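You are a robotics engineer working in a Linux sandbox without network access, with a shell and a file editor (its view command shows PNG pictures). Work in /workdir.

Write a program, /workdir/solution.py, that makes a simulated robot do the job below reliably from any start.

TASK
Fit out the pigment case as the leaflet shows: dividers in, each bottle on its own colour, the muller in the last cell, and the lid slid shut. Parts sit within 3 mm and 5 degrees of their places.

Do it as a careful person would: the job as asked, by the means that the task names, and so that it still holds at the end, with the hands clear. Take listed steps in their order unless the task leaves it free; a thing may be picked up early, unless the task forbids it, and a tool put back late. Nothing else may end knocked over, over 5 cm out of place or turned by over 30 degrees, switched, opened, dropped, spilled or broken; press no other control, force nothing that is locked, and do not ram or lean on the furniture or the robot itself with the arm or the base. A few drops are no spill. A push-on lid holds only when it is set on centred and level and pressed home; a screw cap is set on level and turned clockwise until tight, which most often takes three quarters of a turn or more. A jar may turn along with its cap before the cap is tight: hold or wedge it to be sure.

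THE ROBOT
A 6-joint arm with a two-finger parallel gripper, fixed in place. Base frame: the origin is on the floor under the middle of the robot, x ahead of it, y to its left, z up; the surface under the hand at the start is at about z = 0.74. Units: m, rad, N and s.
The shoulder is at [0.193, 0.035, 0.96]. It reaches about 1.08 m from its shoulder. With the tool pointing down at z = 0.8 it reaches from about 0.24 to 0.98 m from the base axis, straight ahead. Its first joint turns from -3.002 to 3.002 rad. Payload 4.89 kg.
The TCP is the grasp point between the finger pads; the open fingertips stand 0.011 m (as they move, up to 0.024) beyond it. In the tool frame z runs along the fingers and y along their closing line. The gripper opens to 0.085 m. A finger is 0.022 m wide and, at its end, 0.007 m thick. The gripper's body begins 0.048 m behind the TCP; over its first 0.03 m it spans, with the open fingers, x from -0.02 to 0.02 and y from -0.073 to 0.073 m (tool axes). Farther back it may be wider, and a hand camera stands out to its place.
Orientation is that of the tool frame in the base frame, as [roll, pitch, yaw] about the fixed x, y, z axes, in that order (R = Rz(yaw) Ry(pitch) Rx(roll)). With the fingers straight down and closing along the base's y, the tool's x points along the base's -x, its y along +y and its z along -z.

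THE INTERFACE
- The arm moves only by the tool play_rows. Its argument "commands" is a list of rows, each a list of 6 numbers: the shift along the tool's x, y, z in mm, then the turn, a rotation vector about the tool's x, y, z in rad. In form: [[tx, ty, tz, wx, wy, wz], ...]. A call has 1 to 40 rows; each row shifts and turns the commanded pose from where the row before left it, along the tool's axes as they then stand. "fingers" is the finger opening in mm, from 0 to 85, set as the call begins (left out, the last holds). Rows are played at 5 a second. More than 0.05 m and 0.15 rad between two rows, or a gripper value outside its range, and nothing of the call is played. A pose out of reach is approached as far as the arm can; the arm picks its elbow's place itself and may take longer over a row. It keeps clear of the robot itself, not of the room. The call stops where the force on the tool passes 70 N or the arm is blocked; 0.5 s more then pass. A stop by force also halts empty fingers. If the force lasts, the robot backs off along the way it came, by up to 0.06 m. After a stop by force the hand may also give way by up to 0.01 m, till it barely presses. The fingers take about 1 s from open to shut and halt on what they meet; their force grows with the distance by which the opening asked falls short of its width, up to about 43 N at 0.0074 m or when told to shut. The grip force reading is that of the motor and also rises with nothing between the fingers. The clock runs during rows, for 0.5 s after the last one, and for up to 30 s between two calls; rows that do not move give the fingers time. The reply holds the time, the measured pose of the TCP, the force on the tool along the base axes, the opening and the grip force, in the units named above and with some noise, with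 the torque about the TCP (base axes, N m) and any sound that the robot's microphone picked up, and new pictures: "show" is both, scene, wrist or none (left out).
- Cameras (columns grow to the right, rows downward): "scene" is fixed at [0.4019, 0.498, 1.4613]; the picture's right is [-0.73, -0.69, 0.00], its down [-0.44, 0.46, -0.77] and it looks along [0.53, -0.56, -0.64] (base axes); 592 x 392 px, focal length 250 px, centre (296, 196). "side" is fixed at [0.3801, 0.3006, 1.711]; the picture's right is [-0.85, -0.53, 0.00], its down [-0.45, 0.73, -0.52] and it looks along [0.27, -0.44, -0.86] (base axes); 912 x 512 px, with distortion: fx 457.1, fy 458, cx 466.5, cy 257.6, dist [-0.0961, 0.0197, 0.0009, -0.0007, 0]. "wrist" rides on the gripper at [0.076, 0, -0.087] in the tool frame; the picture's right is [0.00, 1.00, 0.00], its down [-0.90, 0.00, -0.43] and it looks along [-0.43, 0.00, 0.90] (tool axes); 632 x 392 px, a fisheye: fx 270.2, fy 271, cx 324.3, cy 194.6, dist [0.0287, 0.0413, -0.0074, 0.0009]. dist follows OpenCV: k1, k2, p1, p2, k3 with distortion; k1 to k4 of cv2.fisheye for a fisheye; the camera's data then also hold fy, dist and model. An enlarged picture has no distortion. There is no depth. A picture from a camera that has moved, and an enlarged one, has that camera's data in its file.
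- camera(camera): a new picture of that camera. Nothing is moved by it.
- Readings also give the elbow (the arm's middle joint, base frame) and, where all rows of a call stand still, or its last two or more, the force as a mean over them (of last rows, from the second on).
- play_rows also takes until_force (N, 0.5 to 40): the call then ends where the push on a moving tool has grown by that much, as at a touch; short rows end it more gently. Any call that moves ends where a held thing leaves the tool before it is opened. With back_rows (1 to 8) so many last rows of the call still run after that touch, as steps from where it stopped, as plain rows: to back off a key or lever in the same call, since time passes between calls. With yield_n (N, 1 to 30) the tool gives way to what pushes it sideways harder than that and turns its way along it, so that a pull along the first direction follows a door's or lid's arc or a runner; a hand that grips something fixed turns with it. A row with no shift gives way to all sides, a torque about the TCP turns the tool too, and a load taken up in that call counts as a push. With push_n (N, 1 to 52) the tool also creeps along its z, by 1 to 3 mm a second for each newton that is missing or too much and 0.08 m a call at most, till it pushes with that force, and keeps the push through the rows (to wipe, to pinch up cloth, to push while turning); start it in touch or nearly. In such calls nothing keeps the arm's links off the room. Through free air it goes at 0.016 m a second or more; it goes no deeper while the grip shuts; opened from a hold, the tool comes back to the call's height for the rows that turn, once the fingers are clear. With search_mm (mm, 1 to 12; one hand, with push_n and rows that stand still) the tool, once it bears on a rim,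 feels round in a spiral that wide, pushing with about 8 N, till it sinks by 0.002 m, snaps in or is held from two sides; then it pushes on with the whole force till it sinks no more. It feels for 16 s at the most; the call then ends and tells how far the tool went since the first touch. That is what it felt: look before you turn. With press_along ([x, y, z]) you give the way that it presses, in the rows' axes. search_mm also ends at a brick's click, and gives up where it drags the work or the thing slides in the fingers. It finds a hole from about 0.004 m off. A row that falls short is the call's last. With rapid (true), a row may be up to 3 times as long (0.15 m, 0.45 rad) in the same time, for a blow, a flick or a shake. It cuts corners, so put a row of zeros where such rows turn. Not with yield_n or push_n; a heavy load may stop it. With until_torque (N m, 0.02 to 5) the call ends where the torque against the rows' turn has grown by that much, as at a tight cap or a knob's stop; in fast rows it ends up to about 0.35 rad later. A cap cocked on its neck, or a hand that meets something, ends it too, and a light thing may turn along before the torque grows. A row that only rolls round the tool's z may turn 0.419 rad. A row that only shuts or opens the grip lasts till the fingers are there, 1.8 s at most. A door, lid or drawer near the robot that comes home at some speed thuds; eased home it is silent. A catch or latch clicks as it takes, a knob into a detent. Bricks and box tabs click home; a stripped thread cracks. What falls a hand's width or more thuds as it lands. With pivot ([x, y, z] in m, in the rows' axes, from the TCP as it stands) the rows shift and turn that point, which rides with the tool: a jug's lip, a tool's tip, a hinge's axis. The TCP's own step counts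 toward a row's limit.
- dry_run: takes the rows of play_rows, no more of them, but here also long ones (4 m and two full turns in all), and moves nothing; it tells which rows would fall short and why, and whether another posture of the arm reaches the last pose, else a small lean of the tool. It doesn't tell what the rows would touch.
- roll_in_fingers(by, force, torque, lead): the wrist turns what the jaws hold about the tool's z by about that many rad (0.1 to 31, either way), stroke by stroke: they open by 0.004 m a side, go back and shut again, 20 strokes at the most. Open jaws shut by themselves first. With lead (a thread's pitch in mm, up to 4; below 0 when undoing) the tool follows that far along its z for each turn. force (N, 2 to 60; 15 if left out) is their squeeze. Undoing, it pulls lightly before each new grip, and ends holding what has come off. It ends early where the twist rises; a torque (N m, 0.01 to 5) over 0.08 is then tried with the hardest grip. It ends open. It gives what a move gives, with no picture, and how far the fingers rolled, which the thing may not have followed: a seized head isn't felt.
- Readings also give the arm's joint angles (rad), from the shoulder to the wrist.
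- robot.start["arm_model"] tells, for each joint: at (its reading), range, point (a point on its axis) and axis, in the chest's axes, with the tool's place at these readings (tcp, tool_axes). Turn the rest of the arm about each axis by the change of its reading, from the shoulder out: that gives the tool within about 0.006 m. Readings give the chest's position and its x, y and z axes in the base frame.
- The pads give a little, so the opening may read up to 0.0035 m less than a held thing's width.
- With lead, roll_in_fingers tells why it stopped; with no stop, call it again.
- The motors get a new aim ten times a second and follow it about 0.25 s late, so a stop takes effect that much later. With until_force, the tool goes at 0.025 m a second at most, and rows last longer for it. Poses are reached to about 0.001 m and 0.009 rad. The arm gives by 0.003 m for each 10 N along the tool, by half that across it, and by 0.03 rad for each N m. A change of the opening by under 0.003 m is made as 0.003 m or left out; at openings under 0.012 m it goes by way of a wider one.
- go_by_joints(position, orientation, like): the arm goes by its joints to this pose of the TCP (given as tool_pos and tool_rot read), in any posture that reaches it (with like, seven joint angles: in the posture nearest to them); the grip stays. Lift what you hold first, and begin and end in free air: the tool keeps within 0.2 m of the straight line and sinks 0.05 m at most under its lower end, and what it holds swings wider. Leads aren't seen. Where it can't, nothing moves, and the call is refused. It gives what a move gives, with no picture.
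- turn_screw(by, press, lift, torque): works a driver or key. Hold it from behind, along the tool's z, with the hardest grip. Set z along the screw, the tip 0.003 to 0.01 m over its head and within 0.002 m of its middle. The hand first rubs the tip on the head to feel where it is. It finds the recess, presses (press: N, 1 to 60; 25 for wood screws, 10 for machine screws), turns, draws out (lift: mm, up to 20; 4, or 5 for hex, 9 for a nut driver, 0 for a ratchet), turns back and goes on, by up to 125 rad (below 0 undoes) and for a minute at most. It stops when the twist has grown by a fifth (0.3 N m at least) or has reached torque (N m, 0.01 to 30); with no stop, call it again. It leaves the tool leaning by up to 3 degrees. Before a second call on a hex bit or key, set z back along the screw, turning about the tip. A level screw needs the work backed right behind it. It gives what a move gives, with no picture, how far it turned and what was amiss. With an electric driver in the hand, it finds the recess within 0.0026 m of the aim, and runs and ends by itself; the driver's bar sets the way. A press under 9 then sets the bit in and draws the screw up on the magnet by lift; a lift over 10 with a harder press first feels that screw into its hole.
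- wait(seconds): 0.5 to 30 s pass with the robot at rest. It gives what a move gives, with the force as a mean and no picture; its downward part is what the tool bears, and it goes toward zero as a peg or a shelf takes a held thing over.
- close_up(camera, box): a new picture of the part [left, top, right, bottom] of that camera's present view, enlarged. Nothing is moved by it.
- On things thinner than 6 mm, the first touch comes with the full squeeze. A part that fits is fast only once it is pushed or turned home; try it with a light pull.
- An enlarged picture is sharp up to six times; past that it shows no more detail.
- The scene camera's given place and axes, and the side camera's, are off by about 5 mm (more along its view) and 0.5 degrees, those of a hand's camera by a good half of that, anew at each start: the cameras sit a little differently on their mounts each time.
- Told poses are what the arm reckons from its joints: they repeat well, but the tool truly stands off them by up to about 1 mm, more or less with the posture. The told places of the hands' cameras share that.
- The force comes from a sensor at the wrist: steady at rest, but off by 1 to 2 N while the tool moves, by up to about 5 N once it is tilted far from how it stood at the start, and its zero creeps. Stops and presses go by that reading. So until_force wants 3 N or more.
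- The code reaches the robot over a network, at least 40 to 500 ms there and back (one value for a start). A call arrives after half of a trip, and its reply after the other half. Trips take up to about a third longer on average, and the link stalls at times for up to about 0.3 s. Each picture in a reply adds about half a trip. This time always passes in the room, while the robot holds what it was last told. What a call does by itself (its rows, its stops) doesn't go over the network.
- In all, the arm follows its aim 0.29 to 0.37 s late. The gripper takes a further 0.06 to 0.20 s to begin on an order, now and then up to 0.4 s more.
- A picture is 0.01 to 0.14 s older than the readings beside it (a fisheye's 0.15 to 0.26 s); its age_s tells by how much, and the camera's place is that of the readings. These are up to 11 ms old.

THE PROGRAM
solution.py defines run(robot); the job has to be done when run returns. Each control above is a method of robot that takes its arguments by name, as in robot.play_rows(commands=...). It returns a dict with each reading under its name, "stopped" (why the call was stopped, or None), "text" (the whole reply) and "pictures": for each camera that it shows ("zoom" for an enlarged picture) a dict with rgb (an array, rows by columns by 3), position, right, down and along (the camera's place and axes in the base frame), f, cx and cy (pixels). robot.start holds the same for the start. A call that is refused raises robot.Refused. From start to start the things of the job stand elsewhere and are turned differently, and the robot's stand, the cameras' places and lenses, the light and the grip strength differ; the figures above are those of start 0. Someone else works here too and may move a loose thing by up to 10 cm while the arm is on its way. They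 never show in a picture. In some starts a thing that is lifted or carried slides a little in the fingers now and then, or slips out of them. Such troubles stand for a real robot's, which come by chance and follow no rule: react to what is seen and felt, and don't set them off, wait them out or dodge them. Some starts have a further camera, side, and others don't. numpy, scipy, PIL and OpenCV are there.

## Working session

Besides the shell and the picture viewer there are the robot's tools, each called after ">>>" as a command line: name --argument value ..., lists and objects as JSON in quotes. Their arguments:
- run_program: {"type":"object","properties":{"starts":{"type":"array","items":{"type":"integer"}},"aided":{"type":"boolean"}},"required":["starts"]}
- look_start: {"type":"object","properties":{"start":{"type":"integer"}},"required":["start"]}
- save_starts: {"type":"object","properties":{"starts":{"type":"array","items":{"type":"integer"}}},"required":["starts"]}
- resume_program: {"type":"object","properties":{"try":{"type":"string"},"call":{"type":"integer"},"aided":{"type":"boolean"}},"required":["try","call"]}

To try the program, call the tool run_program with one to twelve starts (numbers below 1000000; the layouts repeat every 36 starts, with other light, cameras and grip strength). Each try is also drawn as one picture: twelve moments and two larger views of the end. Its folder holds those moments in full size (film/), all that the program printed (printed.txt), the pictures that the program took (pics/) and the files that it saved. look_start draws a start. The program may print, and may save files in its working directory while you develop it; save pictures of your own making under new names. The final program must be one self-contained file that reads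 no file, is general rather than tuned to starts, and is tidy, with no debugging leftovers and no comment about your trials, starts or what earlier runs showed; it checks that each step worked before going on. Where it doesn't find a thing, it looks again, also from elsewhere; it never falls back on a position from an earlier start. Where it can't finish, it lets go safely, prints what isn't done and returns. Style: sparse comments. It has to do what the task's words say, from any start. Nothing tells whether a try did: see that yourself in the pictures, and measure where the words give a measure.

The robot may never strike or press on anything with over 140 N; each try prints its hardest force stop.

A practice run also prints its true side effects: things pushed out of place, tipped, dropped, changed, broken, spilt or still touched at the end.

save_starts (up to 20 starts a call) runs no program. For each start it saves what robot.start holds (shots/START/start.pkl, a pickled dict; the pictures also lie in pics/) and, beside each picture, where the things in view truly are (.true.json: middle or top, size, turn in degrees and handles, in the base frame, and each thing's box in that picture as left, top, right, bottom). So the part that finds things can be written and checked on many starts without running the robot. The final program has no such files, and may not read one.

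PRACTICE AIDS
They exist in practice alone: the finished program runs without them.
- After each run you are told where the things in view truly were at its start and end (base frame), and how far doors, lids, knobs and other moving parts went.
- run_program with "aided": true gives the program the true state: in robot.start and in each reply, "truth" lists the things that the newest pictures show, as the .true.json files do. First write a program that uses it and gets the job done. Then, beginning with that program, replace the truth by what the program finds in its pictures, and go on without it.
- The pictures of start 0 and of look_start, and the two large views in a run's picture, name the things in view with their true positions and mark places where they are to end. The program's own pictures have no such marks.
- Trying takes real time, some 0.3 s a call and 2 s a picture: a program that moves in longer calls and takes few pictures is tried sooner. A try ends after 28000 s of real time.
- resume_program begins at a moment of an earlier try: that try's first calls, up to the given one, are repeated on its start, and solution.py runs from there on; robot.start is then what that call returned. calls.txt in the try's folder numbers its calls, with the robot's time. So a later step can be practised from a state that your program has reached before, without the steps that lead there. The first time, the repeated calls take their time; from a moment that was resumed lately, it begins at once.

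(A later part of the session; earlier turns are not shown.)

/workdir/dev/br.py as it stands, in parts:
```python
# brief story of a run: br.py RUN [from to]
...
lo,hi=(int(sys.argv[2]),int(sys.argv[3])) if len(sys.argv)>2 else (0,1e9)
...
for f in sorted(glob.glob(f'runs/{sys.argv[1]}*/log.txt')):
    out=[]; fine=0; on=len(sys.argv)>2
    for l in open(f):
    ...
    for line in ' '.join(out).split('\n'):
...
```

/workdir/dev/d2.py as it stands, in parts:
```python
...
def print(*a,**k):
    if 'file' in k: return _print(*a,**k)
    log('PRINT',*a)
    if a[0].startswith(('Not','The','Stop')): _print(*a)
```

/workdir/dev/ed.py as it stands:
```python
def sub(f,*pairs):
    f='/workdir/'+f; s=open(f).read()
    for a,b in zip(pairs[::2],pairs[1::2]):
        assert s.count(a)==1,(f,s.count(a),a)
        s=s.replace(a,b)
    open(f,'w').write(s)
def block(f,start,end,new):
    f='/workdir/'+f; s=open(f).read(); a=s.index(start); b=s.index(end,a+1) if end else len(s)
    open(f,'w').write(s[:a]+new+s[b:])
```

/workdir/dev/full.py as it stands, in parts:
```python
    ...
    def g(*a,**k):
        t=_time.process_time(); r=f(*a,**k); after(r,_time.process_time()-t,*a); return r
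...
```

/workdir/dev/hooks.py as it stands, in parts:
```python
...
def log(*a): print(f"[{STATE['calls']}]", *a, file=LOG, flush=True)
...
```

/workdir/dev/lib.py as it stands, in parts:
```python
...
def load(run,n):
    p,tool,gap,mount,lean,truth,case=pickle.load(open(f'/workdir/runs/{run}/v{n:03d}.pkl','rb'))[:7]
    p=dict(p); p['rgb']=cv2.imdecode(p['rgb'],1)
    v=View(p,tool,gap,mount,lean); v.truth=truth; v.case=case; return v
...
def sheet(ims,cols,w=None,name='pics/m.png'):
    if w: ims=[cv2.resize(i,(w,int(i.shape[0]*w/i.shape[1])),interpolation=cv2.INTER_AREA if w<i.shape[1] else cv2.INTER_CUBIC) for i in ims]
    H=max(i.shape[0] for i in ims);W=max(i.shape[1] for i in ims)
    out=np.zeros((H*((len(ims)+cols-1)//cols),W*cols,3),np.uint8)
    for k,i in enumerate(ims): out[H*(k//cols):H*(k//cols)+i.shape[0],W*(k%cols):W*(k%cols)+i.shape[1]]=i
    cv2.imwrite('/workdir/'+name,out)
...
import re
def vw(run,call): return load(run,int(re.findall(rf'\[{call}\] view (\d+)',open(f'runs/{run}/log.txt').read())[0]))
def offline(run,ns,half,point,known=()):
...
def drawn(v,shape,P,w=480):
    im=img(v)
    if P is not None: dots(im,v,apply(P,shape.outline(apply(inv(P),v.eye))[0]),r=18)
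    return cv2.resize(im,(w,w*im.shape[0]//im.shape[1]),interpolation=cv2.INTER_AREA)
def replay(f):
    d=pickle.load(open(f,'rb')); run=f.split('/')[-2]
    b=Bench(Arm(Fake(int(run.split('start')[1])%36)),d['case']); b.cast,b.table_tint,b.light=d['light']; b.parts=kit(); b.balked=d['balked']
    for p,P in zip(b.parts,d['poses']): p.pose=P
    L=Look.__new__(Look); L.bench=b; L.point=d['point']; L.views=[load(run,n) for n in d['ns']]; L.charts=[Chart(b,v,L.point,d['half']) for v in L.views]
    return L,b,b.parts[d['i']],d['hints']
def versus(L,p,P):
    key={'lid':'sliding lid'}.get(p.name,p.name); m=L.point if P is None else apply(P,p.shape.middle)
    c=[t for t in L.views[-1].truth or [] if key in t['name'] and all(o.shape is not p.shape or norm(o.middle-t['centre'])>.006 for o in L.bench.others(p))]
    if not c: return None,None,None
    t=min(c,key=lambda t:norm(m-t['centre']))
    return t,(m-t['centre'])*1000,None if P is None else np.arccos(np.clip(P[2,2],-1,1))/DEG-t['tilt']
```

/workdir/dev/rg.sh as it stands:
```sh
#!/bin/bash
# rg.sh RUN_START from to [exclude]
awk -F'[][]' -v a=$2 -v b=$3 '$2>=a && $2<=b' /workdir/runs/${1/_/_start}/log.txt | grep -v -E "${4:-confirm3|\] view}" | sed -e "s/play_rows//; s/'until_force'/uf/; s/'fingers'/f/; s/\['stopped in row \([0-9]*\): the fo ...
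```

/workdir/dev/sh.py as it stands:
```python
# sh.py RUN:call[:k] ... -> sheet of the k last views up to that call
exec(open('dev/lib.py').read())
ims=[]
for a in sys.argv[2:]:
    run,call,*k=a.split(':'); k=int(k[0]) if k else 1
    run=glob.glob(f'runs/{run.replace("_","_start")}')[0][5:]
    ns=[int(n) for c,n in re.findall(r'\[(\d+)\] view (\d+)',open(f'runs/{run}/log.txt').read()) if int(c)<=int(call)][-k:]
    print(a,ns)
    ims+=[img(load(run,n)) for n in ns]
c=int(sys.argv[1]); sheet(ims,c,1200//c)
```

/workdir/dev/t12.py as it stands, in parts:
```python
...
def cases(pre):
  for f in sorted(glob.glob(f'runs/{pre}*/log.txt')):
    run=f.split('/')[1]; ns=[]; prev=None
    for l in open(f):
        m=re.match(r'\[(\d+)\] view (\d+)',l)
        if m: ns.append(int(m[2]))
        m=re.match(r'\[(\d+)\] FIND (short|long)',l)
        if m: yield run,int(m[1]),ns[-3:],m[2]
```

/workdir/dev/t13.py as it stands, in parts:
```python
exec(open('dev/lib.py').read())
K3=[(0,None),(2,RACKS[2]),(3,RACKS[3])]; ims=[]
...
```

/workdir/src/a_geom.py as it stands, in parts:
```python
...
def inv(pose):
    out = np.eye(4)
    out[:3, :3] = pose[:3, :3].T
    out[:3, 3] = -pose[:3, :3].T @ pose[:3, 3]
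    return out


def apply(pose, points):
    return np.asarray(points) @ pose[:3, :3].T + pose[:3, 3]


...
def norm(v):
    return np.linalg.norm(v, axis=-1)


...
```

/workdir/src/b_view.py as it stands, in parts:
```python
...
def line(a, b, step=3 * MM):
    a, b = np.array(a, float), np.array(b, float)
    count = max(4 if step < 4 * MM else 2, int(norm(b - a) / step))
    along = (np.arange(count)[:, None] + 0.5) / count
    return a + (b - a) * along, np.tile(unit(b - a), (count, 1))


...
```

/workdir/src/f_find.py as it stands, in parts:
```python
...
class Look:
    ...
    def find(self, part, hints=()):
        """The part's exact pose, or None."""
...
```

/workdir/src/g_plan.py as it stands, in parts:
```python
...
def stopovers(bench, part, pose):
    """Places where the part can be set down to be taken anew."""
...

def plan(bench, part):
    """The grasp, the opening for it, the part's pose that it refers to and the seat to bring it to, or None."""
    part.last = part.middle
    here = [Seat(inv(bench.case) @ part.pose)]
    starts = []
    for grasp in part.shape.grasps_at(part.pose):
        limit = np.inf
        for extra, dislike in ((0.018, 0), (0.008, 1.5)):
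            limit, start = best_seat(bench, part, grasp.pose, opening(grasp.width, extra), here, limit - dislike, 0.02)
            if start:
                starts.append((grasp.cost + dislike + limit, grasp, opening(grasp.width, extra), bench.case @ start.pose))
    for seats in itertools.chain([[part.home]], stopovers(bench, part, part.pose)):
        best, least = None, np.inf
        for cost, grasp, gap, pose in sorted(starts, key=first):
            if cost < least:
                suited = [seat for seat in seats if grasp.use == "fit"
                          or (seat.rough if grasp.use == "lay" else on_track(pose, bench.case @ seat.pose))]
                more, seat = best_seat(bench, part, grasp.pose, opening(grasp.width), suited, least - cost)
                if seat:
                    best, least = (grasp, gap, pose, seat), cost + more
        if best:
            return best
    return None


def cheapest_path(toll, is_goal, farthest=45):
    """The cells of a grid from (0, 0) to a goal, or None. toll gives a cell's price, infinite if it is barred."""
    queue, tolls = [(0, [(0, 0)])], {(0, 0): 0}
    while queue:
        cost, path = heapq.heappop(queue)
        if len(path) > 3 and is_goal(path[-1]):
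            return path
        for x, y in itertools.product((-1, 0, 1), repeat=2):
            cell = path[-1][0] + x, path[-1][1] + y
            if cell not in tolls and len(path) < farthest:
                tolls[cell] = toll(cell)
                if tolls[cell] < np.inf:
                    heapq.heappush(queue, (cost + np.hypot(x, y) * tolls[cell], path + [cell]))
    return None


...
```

>>> run_program --starts '[112,113,114,115,116]' --aided true

```text
start 112: the program ran to its end; ended at 4054 s after 1740 calls; force stops 1, the hardest at 70 N; side effects: none; picture: runs/026_start112/film.png
truly, at the start (base frame, m): long divider middle [0.554, -0.17, 0.772], turned -90.0 degrees; short divider middle [0.779, -0.515, 0.772], turned -90.0 degrees; short divider middle [0.729, -0.515, 0.772], turned -90.0 degrees; short divider middle [0.679, -0.515, 0.772], turned -90.0 degrees; ultramarine bottle middle [0.604, 0.012, 0.778], turned -159.0 degrees; malachite bottle middle [0.644, 0.143, 0.778], turned 177.0 degrees; yellow ochre bottle middle [0.538, -0.024, 0.778], turned -4.0 degrees; cinnabar bottle middle [0.488, -0.234, 0.771], turned -135.0 degrees; vine black bottle middle [0.512, 0.103, 0.778], turned -35.0 degrees; chalk white bottle middle [0.794, 0.194, 0.778], turned 151.0 degrees; violet earth bottle middle [0.759, 0.085, 0.778], turned -90.0 degrees; stone muller middle [0.449, 0.195, 0.757], turned -58.0 degrees; sliding lid middle [0.579, -0.46, 0.773], turned -90.0 degrees; pigment case work board middle [0.659, -0.2, 0.752], turned -90.0 degrees; pigment case middle [0.699, -0.17, 0.79], turned -90.0 degrees
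truly, at the end (base frame, m): long divider middle [0.431, -0.374, 0.742], turned 91.0 degrees; short divider middle [0.553, -0.212, 0.767], turned -16.0 degrees; short divider middle [0.755, -0.381, 0.754], turned 93.0 degrees; short divider middle [0.563, -0.165, 0.809], turned -180.0 degrees; ultramarine bottle middle [0.727, -0.09, 0.786], turned -48.0 degrees; malachite bottle middle [0.728, -0.143, 0.786], turned 174.0 degrees; yellow ochre bottle middle [0.728, -0.196, 0.786], turned -166.0 degrees; cinnabar bottle middle [0.727, -0.249, 0.786], turned -122.0 degrees; vine black bottle middle [0.674, -0.09, 0.786], turned 158.0 degrees; chalk white bottle middle [0.674, -0.143, 0.786], turned 154.0 degrees; violet earth bottle middle [0.673, -0.196, 0.786], turned 101.0 degrees; stone muller middle [0.675, -0.25, 0.786], turned 44.0 degrees; sliding lid middle [0.701, -0.174, 0.829], turned -90.0 degrees; pigment case middle [0.701, -0.17, 0.79], turned -90.0 degrees; pigment case leaflet middle [0.919, -0.2, 0.873], turned -90.0 degrees; pigment case work board middle [0.661, -0.2, 0.752], turned -90.0 degrees
Not done: long divider, short divider, short divider, short divider

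start 113: the program ran to its end; ended at 3116 s after 1259 calls; force stops 0; side effects: none; picture: runs/026_start113/film.png
truly, at the start (base frame, m): long divider middle [0.654, -0.22, 0.772], turned -90.0 degrees; short divider middle [0.879, -0.565, 0.772], turned -90.0 degrees; short divider middle [0.829, -0.565, 0.772], turned -90.0 degrees; short divider middle [0.779, -0.565, 0.772], turned -90.0 degrees; ultramarine bottle middle [0.557, 0.02, 0.761], turned -88.0 degrees; malachite bottle middle [0.869, 0.211, 0.76], turned -7.0 degrees; yellow ochre bottle middle [0.793, 0.103, 0.778], turned 131.0 degrees; cinnabar bottle middle [0.556, -0.127, 0.76], turned 103.0 degrees; vine black bottle middle [0.774, -0.043, 0.778], turned -134.0 degrees; chalk white bottle middle [0.553, -0.046, 0.76], turned 123.0 degrees; violet earth bottle middle [0.908, 0.037, 0.778], turned -150.0 degrees; stone muller middle [0.611, 0.137, 0.778], turned -45.0 degrees; sliding lid middle [0.679, -0.51, 0.773], turned -90.0 degrees; pigment case middle [0.799, -0.22, 0.79], turned -90.0 degrees; pigment case work board middle [0.759, -0.25, 0.752], turned -90.0 degrees
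truly, at the end (base frame, m): long divider middle [0.799, -0.219, 0.777], turned -90.0 degrees; short divider middle [0.799, -0.272, 0.777], turned 0.0 degrees; short divider middle [0.799, -0.219, 0.777], turned 180.0 degrees; short divider middle [0.799, -0.166, 0.777], turned -180.0 degrees; ultramarine bottle middle [0.826, -0.14, 0.786], turned 32.0 degrees; malachite bottle middle [0.826, -0.192, 0.786], turned 101.0 degrees; yellow ochre bottle middle [0.825, -0.245, 0.786], turned -53.0 degrees; cinnabar bottle middle [0.547, -0.079, 0.761], turned -62.0 degrees; vine black bottle middle [0.773, -0.139, 0.786], turned -100.0 degrees; chalk white bottle middle [0.772, -0.193, 0.786], turned -78.0 degrees; violet earth bottle middle [0.772, -0.245, 0.786], turned 31.0 degrees; stone muller middle [0.772, -0.298, 0.786], turned -16.0 degrees; sliding lid middle [0.799, -0.223, 0.829], turned -90.0 degrees; pigment case middle [0.799, -0.219, 0.79], turned -90.0 degrees; pigment case leaflet middle [1.019, -0.25, 0.873], turned -90.0 degrees; pigment case work board middle [0.759, -0.25, 0.752], turned -90.0 degrees
The case is fitted out and shut.

start 114: the program ran to its end; ended at 3846 s after 1340 calls; force stops 0; side effects: none; picture: runs/026_start114/film.png
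truly, at the start (base frame, m): long divider middle [0.377, -0.477, 0.772], turned -135.0 degrees; short divider middle [0.293, -0.88, 0.772], turned -135.0 degrees; short divider middle [0.257, -0.844, 0.772], turned -135.0 degrees; short divider middle [0.222, -0.809, 0.772], turned -135.0 degrees; ultramarine bottle middle [0.519, -0.325, 0.778], turned 126.0 degrees; malachite bottle middle [0.633, -0.491, 0.778], turned 130.0 degrees; yellow ochre bottle middle [0.607, -0.187, 0.778], turned 171.0 degrees; cinnabar bottle middle [0.556, -0.427, 0.778], turned 13.0 degrees; vine black bottle middle [0.728, -0.519, 0.771], turned -133.0 degrees; chalk white bottle middle [0.509, -0.2, 0.76], turned 58.0 degrees; violet earth bottle middle [0.768, -0.434, 0.778], turned 6.0 degrees; stone muller middle [0.639, -0.378, 0.778], turned -135.0 degrees; sliding lid middle [0.19, -0.699, 0.773], turned -135.0 degrees
truly, at the end (base frame, m): long divider middle [0.422, -0.522, 0.76], turned -141.0 degrees; short divider middle [0.337, -0.899, 0.749], turned -139.0 degrees; short divider middle [0.449, -0.508, 0.788], turned -85.0 degrees; short divider middle [0.502, -0.502, 0.786], turned -85.0 degrees; ultramarine bottle middle [0.533, -0.528, 0.791], turned 135.0 degrees; malachite bottle middle [0.476, -0.529, 0.793], turned -40.0 degrees; yellow ochre bottle middle [0.418, -0.536, 0.795], turned -147.0 degrees; cinnabar bottle middle [0.374, -0.544, 0.796], turned 59.0 degrees; vine black bottle middle [1.024, -0.497, 0.761], turned 171.0 degrees; chalk white bottle middle [0.524, -0.48, 0.801], turned -1.0 degrees; violet earth bottle middle [0.446, -0.275, 0.761], turned -138.0 degrees; stone muller middle [0.639, -0.378, 0.778], turned -135.0 degrees;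 sliding lid middle [0.19, -0.699, 0.773], turned -135.0 degrees; pigment case middle [0.45, -0.509, 0.801], turned -174.0 degrees; pigment case work board middle [0.431, -0.572, 0.752], turned -135.0 degrees; pigment case leaflet middle [0.614, -0.756, 0.873], turned -135.0 degrees
Not done: long divider, short divider

start 115: the program ran to its end; ended at 2045 s after 825 calls; force stops 0; side effects: none; picture: runs/026_start115/film.png
truly, at the start (base frame, m): long divider middle [0.604, -0.17, 0.772], turned -90.0 degrees; short divider middle [0.829, -0.515, 0.772], turned -90.0 degrees; short divider middle [0.779, -0.515, 0.772], turned -90.0 degrees; short divider middle [0.729, -0.515, 0.772], turned -90.0 degrees; ultramarine bottle middle [0.505, 0.027, 0.76], turned 95.0 degrees; malachite bottle middle [0.809, 0.01, 0.778], turned -90.0 degrees; yellow ochre bottle middle [0.881, 0.095, 0.771], turned 163.0 degrees; cinnabar bottle middle [0.655, 0.027, 0.778], turned 13.0 degrees; vine black bottle middle [0.735, -0.012, 0.778], turned -11.0 degrees; chalk white bottle middle [0.647, 0.248, 0.761], turned -4.0 degrees; violet earth bottle middle [0.718, 0.179, 0.778], turned -21.0 degrees; stone muller middle [0.882, 0.195, 0.771], turned 86.0 degrees; sliding lid middle [0.629, -0.46, 0.773], turned -90.0 degrees
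truly, at the end (base frame, m): long divider middle [0.75, -0.169, 0.777], turned -90.0 degrees; short divider middle [0.749, -0.223, 0.777], turned 179.0 degrees; short divider middle [0.75, -0.17, 0.777], turned 0.0 degrees; short divider middle [0.75, -0.116, 0.777], turned 0.0 degrees; ultramarine bottle middle [0.777, -0.089, 0.786], turned 0.0 degrees; malachite bottle middle [0.776, -0.142, 0.786], turned 104.0 degrees; yellow ochre bottle middle [0.776, -0.195, 0.786], turned 178.0 degrees; cinnabar bottle middle [0.776, -0.249, 0.786], turned 38.0 degrees; vine black bottle middle [0.724, -0.09, 0.786], turned -14.0 degrees; chalk white bottle middle [0.474, 0.369, 0.761], turned 137.0 degrees; violet earth bottle middle [0.723, -0.196, 0.786], turned 66.0 degrees; stone muller middle [0.722, -0.248, 0.786], turned 168.0 degrees; sliding lid middle [0.75, -0.174, 0.829], turned -90.0 degrees; pigment case middle [0.75, -0.169, 0.79], turned -90.0 degrees; pigment case leaflet middle [0.969, -0.2, 0.873], turned -90.0 degrees; pigment case work board middle [0.709, -0.2, 0.752], turned -90.0 degrees
The case is fitted out and shut.

start 116: the program ran to its end; ended at 3022 s after 1059 calls; force stops 0; side effects: none; picture: runs/026_start116/film.png
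truly, at the start (base frame, m): long divider middle [0.554, -0.12, 0.772], turned -90.0 degrees; short divider middle [0.779, -0.465, 0.772], turned -90.0 degrees; short divider middle [0.729, -0.465, 0.772], turned -90.0 degrees; short divider middle [0.679, -0.465, 0.772], turned -90.0 degrees; ultramarine bottle middle [0.519, 0.132, 0.778], turned -19.0 degrees; malachite bottle middle [0.604, 0.111, 0.778], turned -103.0 degrees; yellow ochre bottle middle [0.692, 0.301, 0.761], turned -15.0 degrees; cinnabar bottle middle [0.549, 0.049, 0.778], turned -87.0 degrees; vine black bottle middle [0.83, 0.238, 0.771], turned 117.0 degrees; chalk white bottle middle [0.568, 0.229, 0.778], turned 61.0 degrees; violet earth bottle middle [0.795, 0.162, 0.778], turned -155.0 degrees; stone muller middle [0.691, 0.155, 0.778], turned -143.0 degrees; sliding lid middle [0.579, -0.41, 0.773], turned -90.0 degrees; pigment case middle [0.699, -0.12, 0.79], turned -90.0 degrees; pigment case work board middle [0.659, -0.15, 0.752], turned -90.0 degrees; pigment case leaflet middle [0.919, -0.15, 0.873], turned -90.0 degrees
truly, at the end (base frame, m): long divider middle [0.571, -0.156, 0.766], turned 77.0 degrees; short divider middle [0.728, -0.33, 0.754], turned 91.0 degrees; short divider middle [0.7, -0.119, 0.777], turned 0.0 degrees; short divider middle [0.7, -0.065, 0.777], turned 180.0 degrees; ultramarine bottle middle [0.727, -0.04, 0.786], turned -113.0 degrees; malachite bottle middle [0.725, -0.093, 0.786], turned 106.0 degrees; yellow ochre bottle middle [0.725, -0.145, 0.786], turned 6.0 degrees; cinnabar bottle middle [0.726, -0.199, 0.786], turned -116.0 degrees; vine black bottle middle [0.939, 0.078, 0.761], turned 123.0 degrees; chalk white bottle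 middle [0.673, -0.092, 0.786], turned -15.0 degrees; violet earth bottle middle [0.673, -0.145, 0.786], turned -66.0 degrees; stone muller middle [0.673, -0.199, 0.786], turned -108.0 degrees; sliding lid middle [0.7, -0.123, 0.829], turned -90.0 degrees; pigment case middle [0.699, -0.119, 0.79], turned -90.0 degrees; pigment case leaflet middle [0.919, -0.15, 0.873], turned -90.0 degrees; pigment case work board middle [0.659, -0.15, 0.752], turned -90.0 degrees
Not done: long divider, short divider
```

```bash
cd /workdir && python3 - <<'E'
exec(open('dev/ed.py').read())
sub('dev/br.py',"""        if line.strip(): print(line if len(line)<620 else line[:430]+' ... '+line[-180:])""",
"""        if not line.strip(): continue
        if len(sys.argv)==2 and line.count('"')==0 and 'FAIL' not in line and '!e' not in line and 'F-' not in line and len(line)<200: fine+=1; continue
        W=int(os.environ.get('W',330)); print(line if len(line)<W+90 else line[:W]+' ... '+line[-80:])
    print('plain recoveries',fine)""","import re,sys,glob","import re,sys,glob,os","out=[];","out=[]; fine=0;")
E
python3 dev/br.py 026_start112 | head -12; python3 dev/br.py 026_start113;  python3 dev/br.py 026_start114 | head -5; python3 dev/br.py 026_start115; python3 dev/br.py 026_start116
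```

```text
== 026_start112
@87 long divider 2 "hing left the tool"@87 F(0,-146,12 t0) w5>0,0,0 
@104 long divider 14 "hing left the tool"@104 F(9,-163,5 t103) drag(-48,-72,0) F(10,-164,5 t102) drag(-54,-72,0) F- F(10,-164,5 t102) drag(-54,-72,0) F(10,-166,4 t104) drag(-54,-72,0) F(10,-169,4 t102) drag(-54,-66,0) F(8,-173,2 t102) drag(-60,-66,0) F(8,-174,2 t102) drag(-60,-60,0) F(7,-175,2 t102) drag(-60,-60,0) F(7,-177,2 t1 ... -36,-48,0) F(-36,-193,-4 t104) drag(-36,-48,0) FAIL F(345,-21,12 t0) w5>-53,0,0 
@370 short divider 17 "hing left the tool"@370 F(226,-11,9 t0) w5>-53,0,0 
@386 short divider 6 "hing left the tool"@386 F(243,-9,-6 t90) w34>240,-263,-18 F(240,-280,-18 t90) w34>17,-145,49 "hing left the tool"@421 F(221,-276,-18 t90) w34>210,-263,-18 "hing left the tool"@437 F(221,-271,-18 t90) w34>17,-145,49 F(-87,-211,-6 t90 !e87/t90@468) drag(-84,-6,0) F(-91,-208,-9 t80 !e91/t90@479) drag(-108,-36, ... 18,-13 t88 !e94/t90@610) " no way to take it"@610 FAIL F(345,30,12 t0) w5>0,0,0 
@625 short divider 6 "hing left the tool"@625 F(346,29,12 t0) w5>0,0,0 
@641 short divider 13 "hing left the tool"@641 F(253,23,-6 t90) w34>210,13,-6 F(209,30,-6 t90) w34>210,13,-6 F(210,30,-6 t90) w34>210,13,-6 F(210,30,-6 t90) w34>210,13,-6 "the grip missed"@704 F(210,39,-6 t90) w34>210,13,-6 "the grip missed"@717 F(210,54,-6 t90) w34>210,13,-6 "the grip missed"@731 F(209,67,-6 t90) w34>210,13,-6  ... 0,41,-6 t90) w34>210,13,-6 "the grip missed"@958 FAIL F(345,80,12 t0) w5>53,0,0 
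@973 short divider 17 "hing left the tool"@973 F- F(326,160,-3 t178) w5>-17,-145,49 
@997 short divider 17 "hing left the tool"@997 F(264,32,12 t175) w5>-17,-145,49 F(6,-185,-3 t71 !e51/t90@1128) " no way to take it"@1128 F(7,-187,3 t98 !e50/t90@1134) drag(24,-90,-0) F(-139,-230,-12 t83 !e134/t90@1145) drag(-60,-12,0) F(-147,-230,-16 t90 !e142/t90@1156) drag(-54,-12,0) F(-194,-236,-15 t90 !e188/t90@1167) w34>150 ... 8 t90 !e134/t90@1412) w34>150,-263,-18 "the grip missed"@1420 FAIL w22>-80,26,0 
@1429 ultramarine 10 "hing left the tool"@1429 F(-221,-104,14 t91) w44>-210,-90,-3 F(-211,-93,18 t0) w22>-80,26,0 OK w22>-26,26,0 w22>26,26,0 
@1493 yellow ochre 5 "hing left the tool"@1493 F(-150,-177,18 t0) w22>26,26,0 OK w22>80,26,0 "s not where it was"@1517 F(64,-212,6 t0) w22>80,26,0 w22>-80,-26,0 
@1546 vine black 24 "hing left the tool"@1546 F(-189,5,14 t92) w22>-80,-26,0 OK w22>-26,-26,0 w22>26,-26,0 
== 026_start113
@87 long divider 9 "hing left the tool"@87 F(2,-115,9 t0) w5>0,0,0 
@103 long divider 1 "hing left the tool"@103 F(3,-115,9 t0) w5>0,0,0 OK F(345,-20,12 t0) w5>-53,0,0 
@143 short divider 7 "hing left the tool"@143 F(342,4,2 t121) drag(-66,-6,0) F(336,2,2 t124) drag(-66,-6,0) F(335,2,2 t123) drag(-60,-6,0) F(329,-3,6 t126) drag(-54,-0,0) F(312,-0,5 t127) drag(-36,-6,0) F(310,-1,5 t125) drag(-36,-6,0) F(308,0,3 t125) drag(-36,-6,0) F(305,-1,4 t126) drag(-30,-6,0) F(296,-2,3 t129) drag(-18,-6,0)  ... ) drag(-18,-6,0) F(284,1,4 t120) drag(-36,-6,0) F(276,-1,2 t90) w34>-17,-145,49 
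@291 short divider 25 "hing left the tool"@291 F(180,23,-6 t90) w34>120,-233,-18 F(121,-249,-18 t90) w34>17,-145,49 F(1,-150,48 t90) w5>0,-145,-5 F(-1,-142,12 t11 !e3/t0@362) w5>-53,0,0 OK F(345,30,12 t0) w5>0,0,0 
@401 short divider 14 "hing left the tool"@401 F(268,12,2 t115) drag(-18,6,0) F(269,13,2 t117) drag(-18,6,0) F(268,17,2 t114) drag(-18,6,0) F(263,20,2 t117) drag(-18,6,0) F(260,24,2 t113) drag(-18,-0,0) F(258,21,-6 t90) w34>17,-145,49 
@472 short divider 21 "hing left the tool"@472 F(194,23,-6 t90) w34>17,-145,49 "the grip missed"@486 F(252,8,-6 t90) w34>17,-145,49 F(-0,-144,49 t90) w5>0,-145,-5 F(-1,-144,13 t10 !e2/t0@539) w5>0,0,0 OK F(345,80,12 t0) w5>0,-145,-5 
@572 short divider 24 "hing left the tool"@572 F(201,-20,15 t8) w5>53,0,0 
@588 short divider 9 "hing left the tool"@588 F(158,-11,-6 t90) drag(30,6,-0) F(188,-4,-6 t90) w34>120,-267,-18 F(121,-250,-18 t90) w34>-17,-145,49 F(-1,-144,48 t90) w5>0,-145,-5 F(-0,-142,13 t11 !e2/t0@667) w5>53,0,0 OK w22>-270,-250,-15 
@694 ultramarine 7 "hing left the tool"@694 F(-246,-212,6 t0) w22>-80,26,0 OK w44>-270,-90,-3 
@724 malachite 13 "hing left the tool"@724 F(-406,112,2 t91) w22>-26,26,0 OK w22>26,26,0 
@757 yellow ochre 3 "hing left the tool"@757 F(-320,-6,18 t0) w22>26,26,0 OK w44>-60,-250,-15 
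@788 cinnabar 23 "hing left the tool"@788 F- F- F- F- FAIL w22>-80,-26,0 
@838 vine black 16 "hing left the tool"@838 F(-145,36,12 t113) drag(0,48,-0) F(-146,26,14 t91) w22>-300,-60,-3 F(-303,-60,18 t0) w22>-80,-26,0 OK w44>-156,-246,10 "s not where it was"@892 F(-202,-254,2 t113) w44>-210,-250,-15 "hand met something"@902 F(-202,-254,1 t113) w44>-210,-250,-15 "hand met something"@912 F(-202,-254,1 t1 ... 4>-210,-250,-15 "hand met something"@1074 F(-202,-254,2 t113) w44>-210,-250,-15 
@1089 chalk white 4 "hing left the tool"@1089 F(-286,-226,6 t0) w22>-26,-26,0 OK w22>26,-26,0 
@1120 violet earth 0 "hing left the tool"@1120 F(-257,109,18 t0) w22>26,-26,0 OK w22>80,-26,0 
@1152 muller 9 "hing left the tool"@1152 F- F(-218,-340,-2 t106) w22>-210,-280,-20 F(-208,-280,6 t0) w22>80,-26,0 OK F(289,-120,14 t0) w18>3,0,60 
@1216 lid 5 "hing left the tool"@1216 F(302,-119,13 t0) w18>3,0,60 
@1232 lid 19 "hing left the tool"@1232 F(240,-2,14 t4) w18>3,0,60 OK "tted out and shut."@1259
plain recoveries 0
== 026_start114
@95 long divider 11 "hing left the tool"@95 F(1,-70,15 t17) drag(-246,-42,0) F(1,-70,12 t14) drag(-258,-42,0) F(1,-70,12 t13) drag(-258,-42,0) F(1,-70,13 t13) drag(-246,-42,0) F(1,-70,12 t14) drag(-246,-42,0) F(1,-70,12 t13) drag(-258,-42,0) F(1,-70,12 t14) drag(-264,-42,0) F(1,-70,12 t14) drag(-246,-42,0) F(1,-70,12 t14) drag(- ... 0) F(2,-70,9 t30 !e3/t30@322) drag(-246,-42,0) FAIL F(345,-20,12 t0) w5>-53,0,0 
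@341 short divider 5 "hing left the tool"@341 F(348,-20,12 t0) w5>-53,0,0 
@357 short divider 7 "hing left the tool"@357 F(345,-20,12 t0) w5>-53,0,0 OK F(345,30,12 t0) w5>0,0,0 
@425 short divider 11 "hing left the tool"@425 F(290,41,4 t90) w34>270,-263,-18 
== 026_start115
@110 short divider 4 "hing left the tool"@110 F(346,-22,12 t0) w5>-53,0,0 
@126 short divider 6 "hing left the tool"@126 F(349,-20,12 t0) w5>-53,0,0 OK F(344,30,12 t0) w5>0,0,0 
@185 short divider 13 "hing left the tool"@185 F(263,15,9 t0) w5>0,0,0 
@201 short divider 22 "hing left the tool"@201 F(178,33,-6 t90) w34>17,-145,49 F(-34,-101,1 t80) drag(150,-18,0) F(97,-114,-6 t90) w34>-17,-145,49 F(-0,-146,49 t90) w5>0,-145,-5 F(-0,-145,12 t0) w5>0,0,0 OK F(345,80,12 t0) w5>53,0,0 w44>-249,-239,10 
@340 ultramarine 4 "hing left the tool"@340 F(-183,-223,2 t90) w44>-270,-250,-15 F(-269,-249,6 t0) w22>-80,26,0 OK w22>-26,26,0 
@389 malachite 2 "hing left the tool"@389 F(-190,63,18 t0) w22>-26,26,0 OK w22>26,26,0 
@422 yellow ochre 1 "hing left the tool"@422 F(26,27,26 t0) OK w22>80,26,0 "hing left the tool"@435 F(-195,-95,18 t0) w22>80,26,0 
@452 cinnabar 20 "hing left the tool"@452 F(-192,-58,18 t179) w44>-210,-90,44 F(-211,-89,16 t178) w44>-211,-90,44 "hing left the tool"@492 F(-216,-92,16 t178) w44>-211,-90,44 F(-210,-93,16 t177) w44>-211,-90,44 F(-208,-93,16 t177) w44>-211,-90,44 F(-210,-93,16 t177) w44>-211,-90,44 F(-210,-93,16 t178) w44>-211,-90,44 "hing left the tool"@577 F(-199,-71,14 t91) w22>80,26,0 OK w22>-80,-26,0 
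@610 vine black 20 "hing left the tool"@610 F(-172,-4,18 t0) w22>-80,-26,0 OK w22>-26,-26,0 
@643 chalk white 18 "hing left the tool"@643 F- F- F- F- FAIL w22>26,-26,0 
@693 violet earth 17 "hing left the tool"@693 F(-157,-29,14 t91) w22>26,-26,0 OK w22>80,-26,0 
@724 muller 26 "hing left the tool"@724 F(-252,34,10 t106) w22>-240,30,-8 F(-239,30,18 t0) w22>80,-26,0 OK F(292,-120,13 t0) w18>3,0,60 
@781 lid 5 "hing left the tool"@781 F(301,-121,13 t0) w18>3,0,60 
@797 lid 6 "hing left the tool"@797 F(310,-123,13 t0) w18>3,0,60 OK "tted out and shut."@825
plain recoveries 0
== 026_start116
@85 long divider 8 "hing left the tool"@85 F(2,-138,21 t0) w5>0,0,0 
@101 long divider 27 "hing left the tool"@101 F(-4,-128,6 t63 !e1/t73@108) drag(54,-12,0) F(35,-130,6 t75) " no way to take it"@119 F(35,-130,6 t75) " no way to take it"@125 F(36,-129,6 t75) " no way to take it"@131 F(36,-130,6 t75) " no way to take it"@137 F(35,-130,6 t75) " no way to take it"@143 F(35,-130,6 t75) " no way to t ... @233 F(36,-129,6 t75) " no way to take it"@239 FAIL F(345,-20,12 t0) w5>-53,0,0 
@254 short divider 7 "hing left the tool"@254 F(348,-20,12 t0) w5>-53,0,0 
@270 short divider 24 "hing left the tool"@270 F(153,-2,9 t0) w5>-53,0,0 OK F(345,30,12 t0) w5>0,0,0 
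@310 short divider 1 "hing left the tool"@310 F(346,29,12 t0) w5>0,0,0 
@326 short divider 0 "hing left the tool"@326 F(347,30,12 t0) w5>0,0,0 OK F(345,80,12 t0) w5>53,0,0 
@365 short divider 24 "hing left the tool"@365 F(220,31,-6 t90) w34>210,47,-6 
@381 short divider 1 "hing left the tool"@381 F(219,32,-6 t90) w34>210,13,-6 F(210,30,-6 t90) w34>210,13,-6 F(210,30,-6 t90) w34>210,13,-6 F(210,30,-6 t90) w34>210,13,-6 F(210,29,-6 t90) w34>210,13,-6 F(210,29,-6 t90) w34>210,13,-6 F(210,29,-6 t90) w34>210,13,-6 F(210,29,-6 t90) w34>210,13,-6 F(210,28,-6 t90) w34>210,13,-6 F(210 ... F(210,29,-6 t90) w34>210,13,-6 F(210,29,-6 t90) w34>210,13,-6 FAIL w22>-80,26,0 
@709 ultramarine 15 "hing left the tool"@709 F(-190,-109,12 t114) drag(24,24,0) F(-182,-102,13 t92) w52>145,-257,3 F(120,-248,1 t91) w22>-80,26,0 OK w22>-26,26,0 "s not where it was"@762 F(-226,-90,18 t0) w22>-26,26,0 
@777 malachite 3 "hing left the tool"@777 F(-227,-90,18 t0) w22>-26,26,0 OK w22>26,26,0 w22>80,26,0 w22>-80,-26,0 
@837 vine black 11 "hing left the tool"@837 F- F- F- F- FAIL w22>-26,-26,0 
@887 chalk white 10 "hing left the tool"@887 F- F(-425,-152,2 t91) w44>-330,-150,-3 F(-330,-150,18 t0) w22>-26,-26,0 OK w22>26,-26,0 
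@945 violet earth 8 "hing left the tool"@945 F(-341,94,12 t113) w44>-330,-90,-3 F(-330,-92,18 t0) w22>26,-26,0 OK w22>80,-26,0 
@997 muller 1 "hing left the tool"@997 F(81,-26,26 t0) OK F(291,-119,14 t0) w18>3,0,60 
@1019 lid 14 "hing left the tool"@1019 F(246,-11,15 t3) w18>3,0,60 
@1035 lid 8 "hing left the tool"@1035 F(257,-9,16 t3 !e4/t3@1042) w18>3,0,60 OK "der, short divider"@1059
plain recoveries 0
```

```bash
cd /workdir && cat > dev/why.py <<'E'
# why.py RUN_START:call ... : replays a find and tells what the planner had
exec(open('dev/lib.py').read())
src=open('src/g_plan.py').read(); f=src[src.index('def plan(bench'):src.index('def cheapest_path')]
exec(f.replace("    for seats in itertools.chain(","    globals().update(STARTS=starts)\n    for seats in itertools.chain("))
from collections import Counter
ims=[]
for a in sys.argv[1:]:
    run,c=a.split(':'); fn=glob.glob(f"runs/{run.replace('_','_start')}/f{int(c):04d}_*.pkl")[0]
    L,b,p,h=replay(fn); P=L.find(p,h); t,e,da=versus(L,p,P)
    ims+=[drawn(v,p.shape,P,400) for v in L.views[::2]]
    if P is None: print(a,'None',e); continue
    p.pose=P; b.balked=[]; t0=time.time(); r=plan(b,p)
    print(a,apply(inv(b.case),p.middle)*1000,'ttilt',t['tilt'],e,round(da,1),dict(Counter((g.use,round(g.width*1000)) for _,g,_,_ in STARTS)),'seats',[len(s) for s in stopovers(b,p,P)],r and (r[0].use,r[3].pose[:3,3]*1000),f'{time.time()-t0:.1f}s')
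sheet(ims,4,300)
E
for r in 112:104:111 114:95:102 116:101:120 113:143:150 113:401:408; do IFS=: read s a b <<< $r; ls runs/026_start$s/f*.pkl | awk -F'/f|_' -v a=$a -v b=$b -v s=$s '$3+0>a && $3+0<=b {printf "026_%s:%d ", s, $3}'; done > /tmp/args; python3 dev/why.py $(cat /tmp/args)
```

```text
026_112:111 [   9.33 -162.64    4.99] ttilt 104 [ 0.73  0.62 -0.28] -1.3 {('fit', 34): 15, ('lay', 34): 24, ('lay', 32): 5} seats [1, 0, 2, 0] None 0.9s
026_114:102 [  1.27 -69.97  14.61] ttilt 17 [ 0.94 -0.14  2.84] 0.2 {} seats [1, 0, 2, 2] None 1.4s
026_116:108 [  -4.17 -128.21    6.48] ttilt 73 [0.26 0.66 1.11] -9.6 {('draw', 5): 4, ('lay', 34): 2, ('lay', 32): 12, ('lay', 33): 10} seats [1, 0, 2, 0] None 1.3s
026_116:119 [  35.42 -129.51    5.87] ttilt 73 [-1.01  1.07  0.5 ] 2.0 {('fit', 34): 4, ('lay', 34): 24, ('lay', 32): 9} seats [1, 0, 2, 0] None 1.5s
026_113:150 [341.57   3.82   1.53] ttilt 120 [ 1.32 -0.45 -0.64] 0.9 {} seats [1, 1, 0, 2, 6] None 0.9s
026_113:408 [268.15  12.     1.75] ttilt 122 [-0.62 -0.13 -0.42] -7.2 {('lay', 34): 5, ('lay', 33): 11} seats [1, 1, 1, 0, 2, 6] None 1.8s
```

View /workdir/pics/m.png

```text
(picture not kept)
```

```bash
cd /workdir && cat > dev/t15.py <<'E'
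exec(open('dev/lib.py').read())
run=sys.argv[1].replace('_','_start'); last=None
for c,n in re.findall(r'\[(\d+)\] view (\d+)',open(f'runs/{run}/log.txt').read()):
    t=[t for t in pickle.load(open(f'runs/{run}/v{int(n):03d}.pkl','rb'))[5] or [] if t['name']==sys.argv[2]]
    if t and (last is None or norm(np.subtract(t[0]['centre'],last['centre']))>.0025 or abs(t[0]['yaw']-last['yaw'])>2): last=t[0]; print(c,last['centre'],last['yaw'],last['tilt'])
E
python3 dev/t15.py 026_114 "pigment case" | head; W=1500 python3 dev/br.py 026_start114 425 900 | cut -c1-700; dev/rg.sh 026_116 837 872 'confirm|\. '| cut -c1-60 | tr '\n' ' '; dev/rg.sh 026_113 788 825 'confirm|\. '| cut -c1-60 | tr '\n' ' '
```

```text
4 [0.48, -0.579, 0.79] -135.0 0
889 [0.449, -0.508, 0.801] -175.0 7
== 026_start114
@425 short divider 11 "hing left the tool"@425 F(290,41,4 t90) w34>270,-263,-18 
@441 short divider 20 "hing left the tool"@441 F(293,-32,4 t100) w34>-17,-145,49 "hing left the tool"@455 F(227,-8,-6 t90) w34>17,-145,49 F(0,-144,49 t90) w5>0,0,0 OK F(345,80,12 t0) w5>53,0,0 
@520 short divider 2 "hing left the tool"@520 F(344,80,12 t0) w5>53,0,0 
@537 short divider 8 "hing left the tool"@537 F(327,124,-10 t110) " no way to take it"@544 F(327,124,-10 t109) " no way to take it"@550 F(327,124,-10 t110) " no way to take it"@556 F(327,124,-10 t110) " no way to take it"@562 F(327,125,-10 t109) " no way to take it"@568 F(327,124,-10 t110) " no way to take it"@574 F(327,124,-10 t110) " no way to take it"@580 F(327,124,-10 t110) " no way to take it"@586 F(327,125,-10 t110) " no way to take it"@592 F(327,124,-10 t109) " no way to take it"@598 F(327,125,-10 t109) " no way to take it"@604 F(327,124,-10 t110) " no way to take it"@610 F(327,124,-10 t111) " no way to take it"@616 F(327,125,-10 t109) " no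 way to take it"@622 F(327,124,-10 t110) " no
@693 malachite 2 "hing left the tool"@693 F(-177,43,18 t0) w22>-26,26,0 OK w22>26,26,0 
@722 yellow ochre 0 "hing left the tool"@722 F(-422,-187,1 t113) w44>-330,-150,-3 F(-330,-150,18 t0) w22>26,26,0 OK w22>80,26,0 
@773 cinnabar 5 "hing left the tool"@773 F(-163,-54,18 t0) w22>80,26,0 OK w22>-80,-26,0 
@803 vine black 12 "hing left the tool"@803 F- F- F- F- FAIL w44>-330,-120,-3 F(-331,-120,18 t0) w22>-26,-26,0 
@872 chalk white 19 "hing left the tool"@872 F(-72,-18,33 t41) w22>-26,-26,0 "hing left the tool"@886 F-
plain recoveries 0
[837] DROP vine black 11 [837] PRINT vine black: the held thing left the tool [840] view 273 [842] view 274 [844] view 275 [844] FIND vine black None 0.4s [846] view 276 [848] view 277 [850] view 278 [852] view 279 [854] view 280 [856] view 281 [858] view 282 [860] view 283 [862] view 284 [864] view 285 [866] view 286 [866] FIND vine black None 6.5s [868] view 287 [870] view 288 [872] view 289 [872] FIND vine black None 6.3s [788] DROP cinnabar 23 [788] PRINT cinnabar: the held thing left the tool [791] view 224 [793] view 225 [795] view 226 [795] FIND cinnabar None 0.9s [797] view 227 [799] view 228 [801] view 229 [803] view 230 [805] view 231 [807] view 232 [809] view 233 [811] view 234 [813] view 235 [815] view 236 [817] view 237 [817] FIND cinnabar None 8.1s [819] view 238 [821] view 239 [823] view 240 [823] FIND cinnabar None 12.3s [825] view 241 
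```

```bash
cd /workdir && dev/rg.sh 026_114 879 887; python3 dev/sh.py 3 026_114:879:1 026_114:881 026_114:889 026_116:852 026_113:799 026_114:544
```

```text
[879] FIND chalk white at [-71.8 -17.9 33.3] tilt 41.0 ERR [-0.1 0.7 2.5] ttilt 41 10.0s
[879] PLAN chalk white w 0.022 cost 0.0 rel tilt 0 pick tilt 41 to [-26.5 -26.5 0. ] 0 3.5s
[880] . 12 {f: 40.0} [0.4972, -0.5461, 0.8833] F [2.2, -3.19, 2.24] g 0.0399 0.0 
[881] confirm1 chalk white 1.43 (0.73, 0.95) at [-71.4 -17.9 33.4] tilt 41.2 ERR [-0.4 0.3 2.6] ttilt 41
[882] . 8 {uf: 5} [0.4968, -0.546, 0.8369] F [1.88, -2.95, 2.53] g 0.0399 0.1 
[883] . 5 {uf: 5} [0.5039, -0.5353, 0.8219] F [2.19, -3.02, 1.71] g 0.0399 0.0 
[884] . 4 {f: 0.0} [0.5033, -0.5366, 0.8234] F [-0.89, -3.86, 4.55] g 0.0228 20.7 
[884] HELD chalk white [ 0.2 0.6 38.8] true [-0.6 -0.3 39.9]
[885] . 6 {} [0.504, -0.5357, 0.8391] F [0.7, -4.89, -2.0] g 0.0225 20.6 
[886] . 40 {} [0.5013, -0.536, 0.9119] F [1.7, -2.7, 1.3] g 0.0 16.7 ['stopped in row 18: the held thing left the tool; the commanded pose is now the measured one']
[886] PRINT chalk white: stopped in row 18: the held thing left the tool; the commanded pose is now the measured one
[887] . wait 0 {'seconds': 0.5} [0.5013, -0.536, 0.912] F [1.63, -2.29, 1.44] g 0.0 17.1 
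026_114:879:1 [294]
026_114:881 [295]
026_114:889 [296]
026_116:852 [279]
026_113:799 [228]
026_114:544 [172]
```

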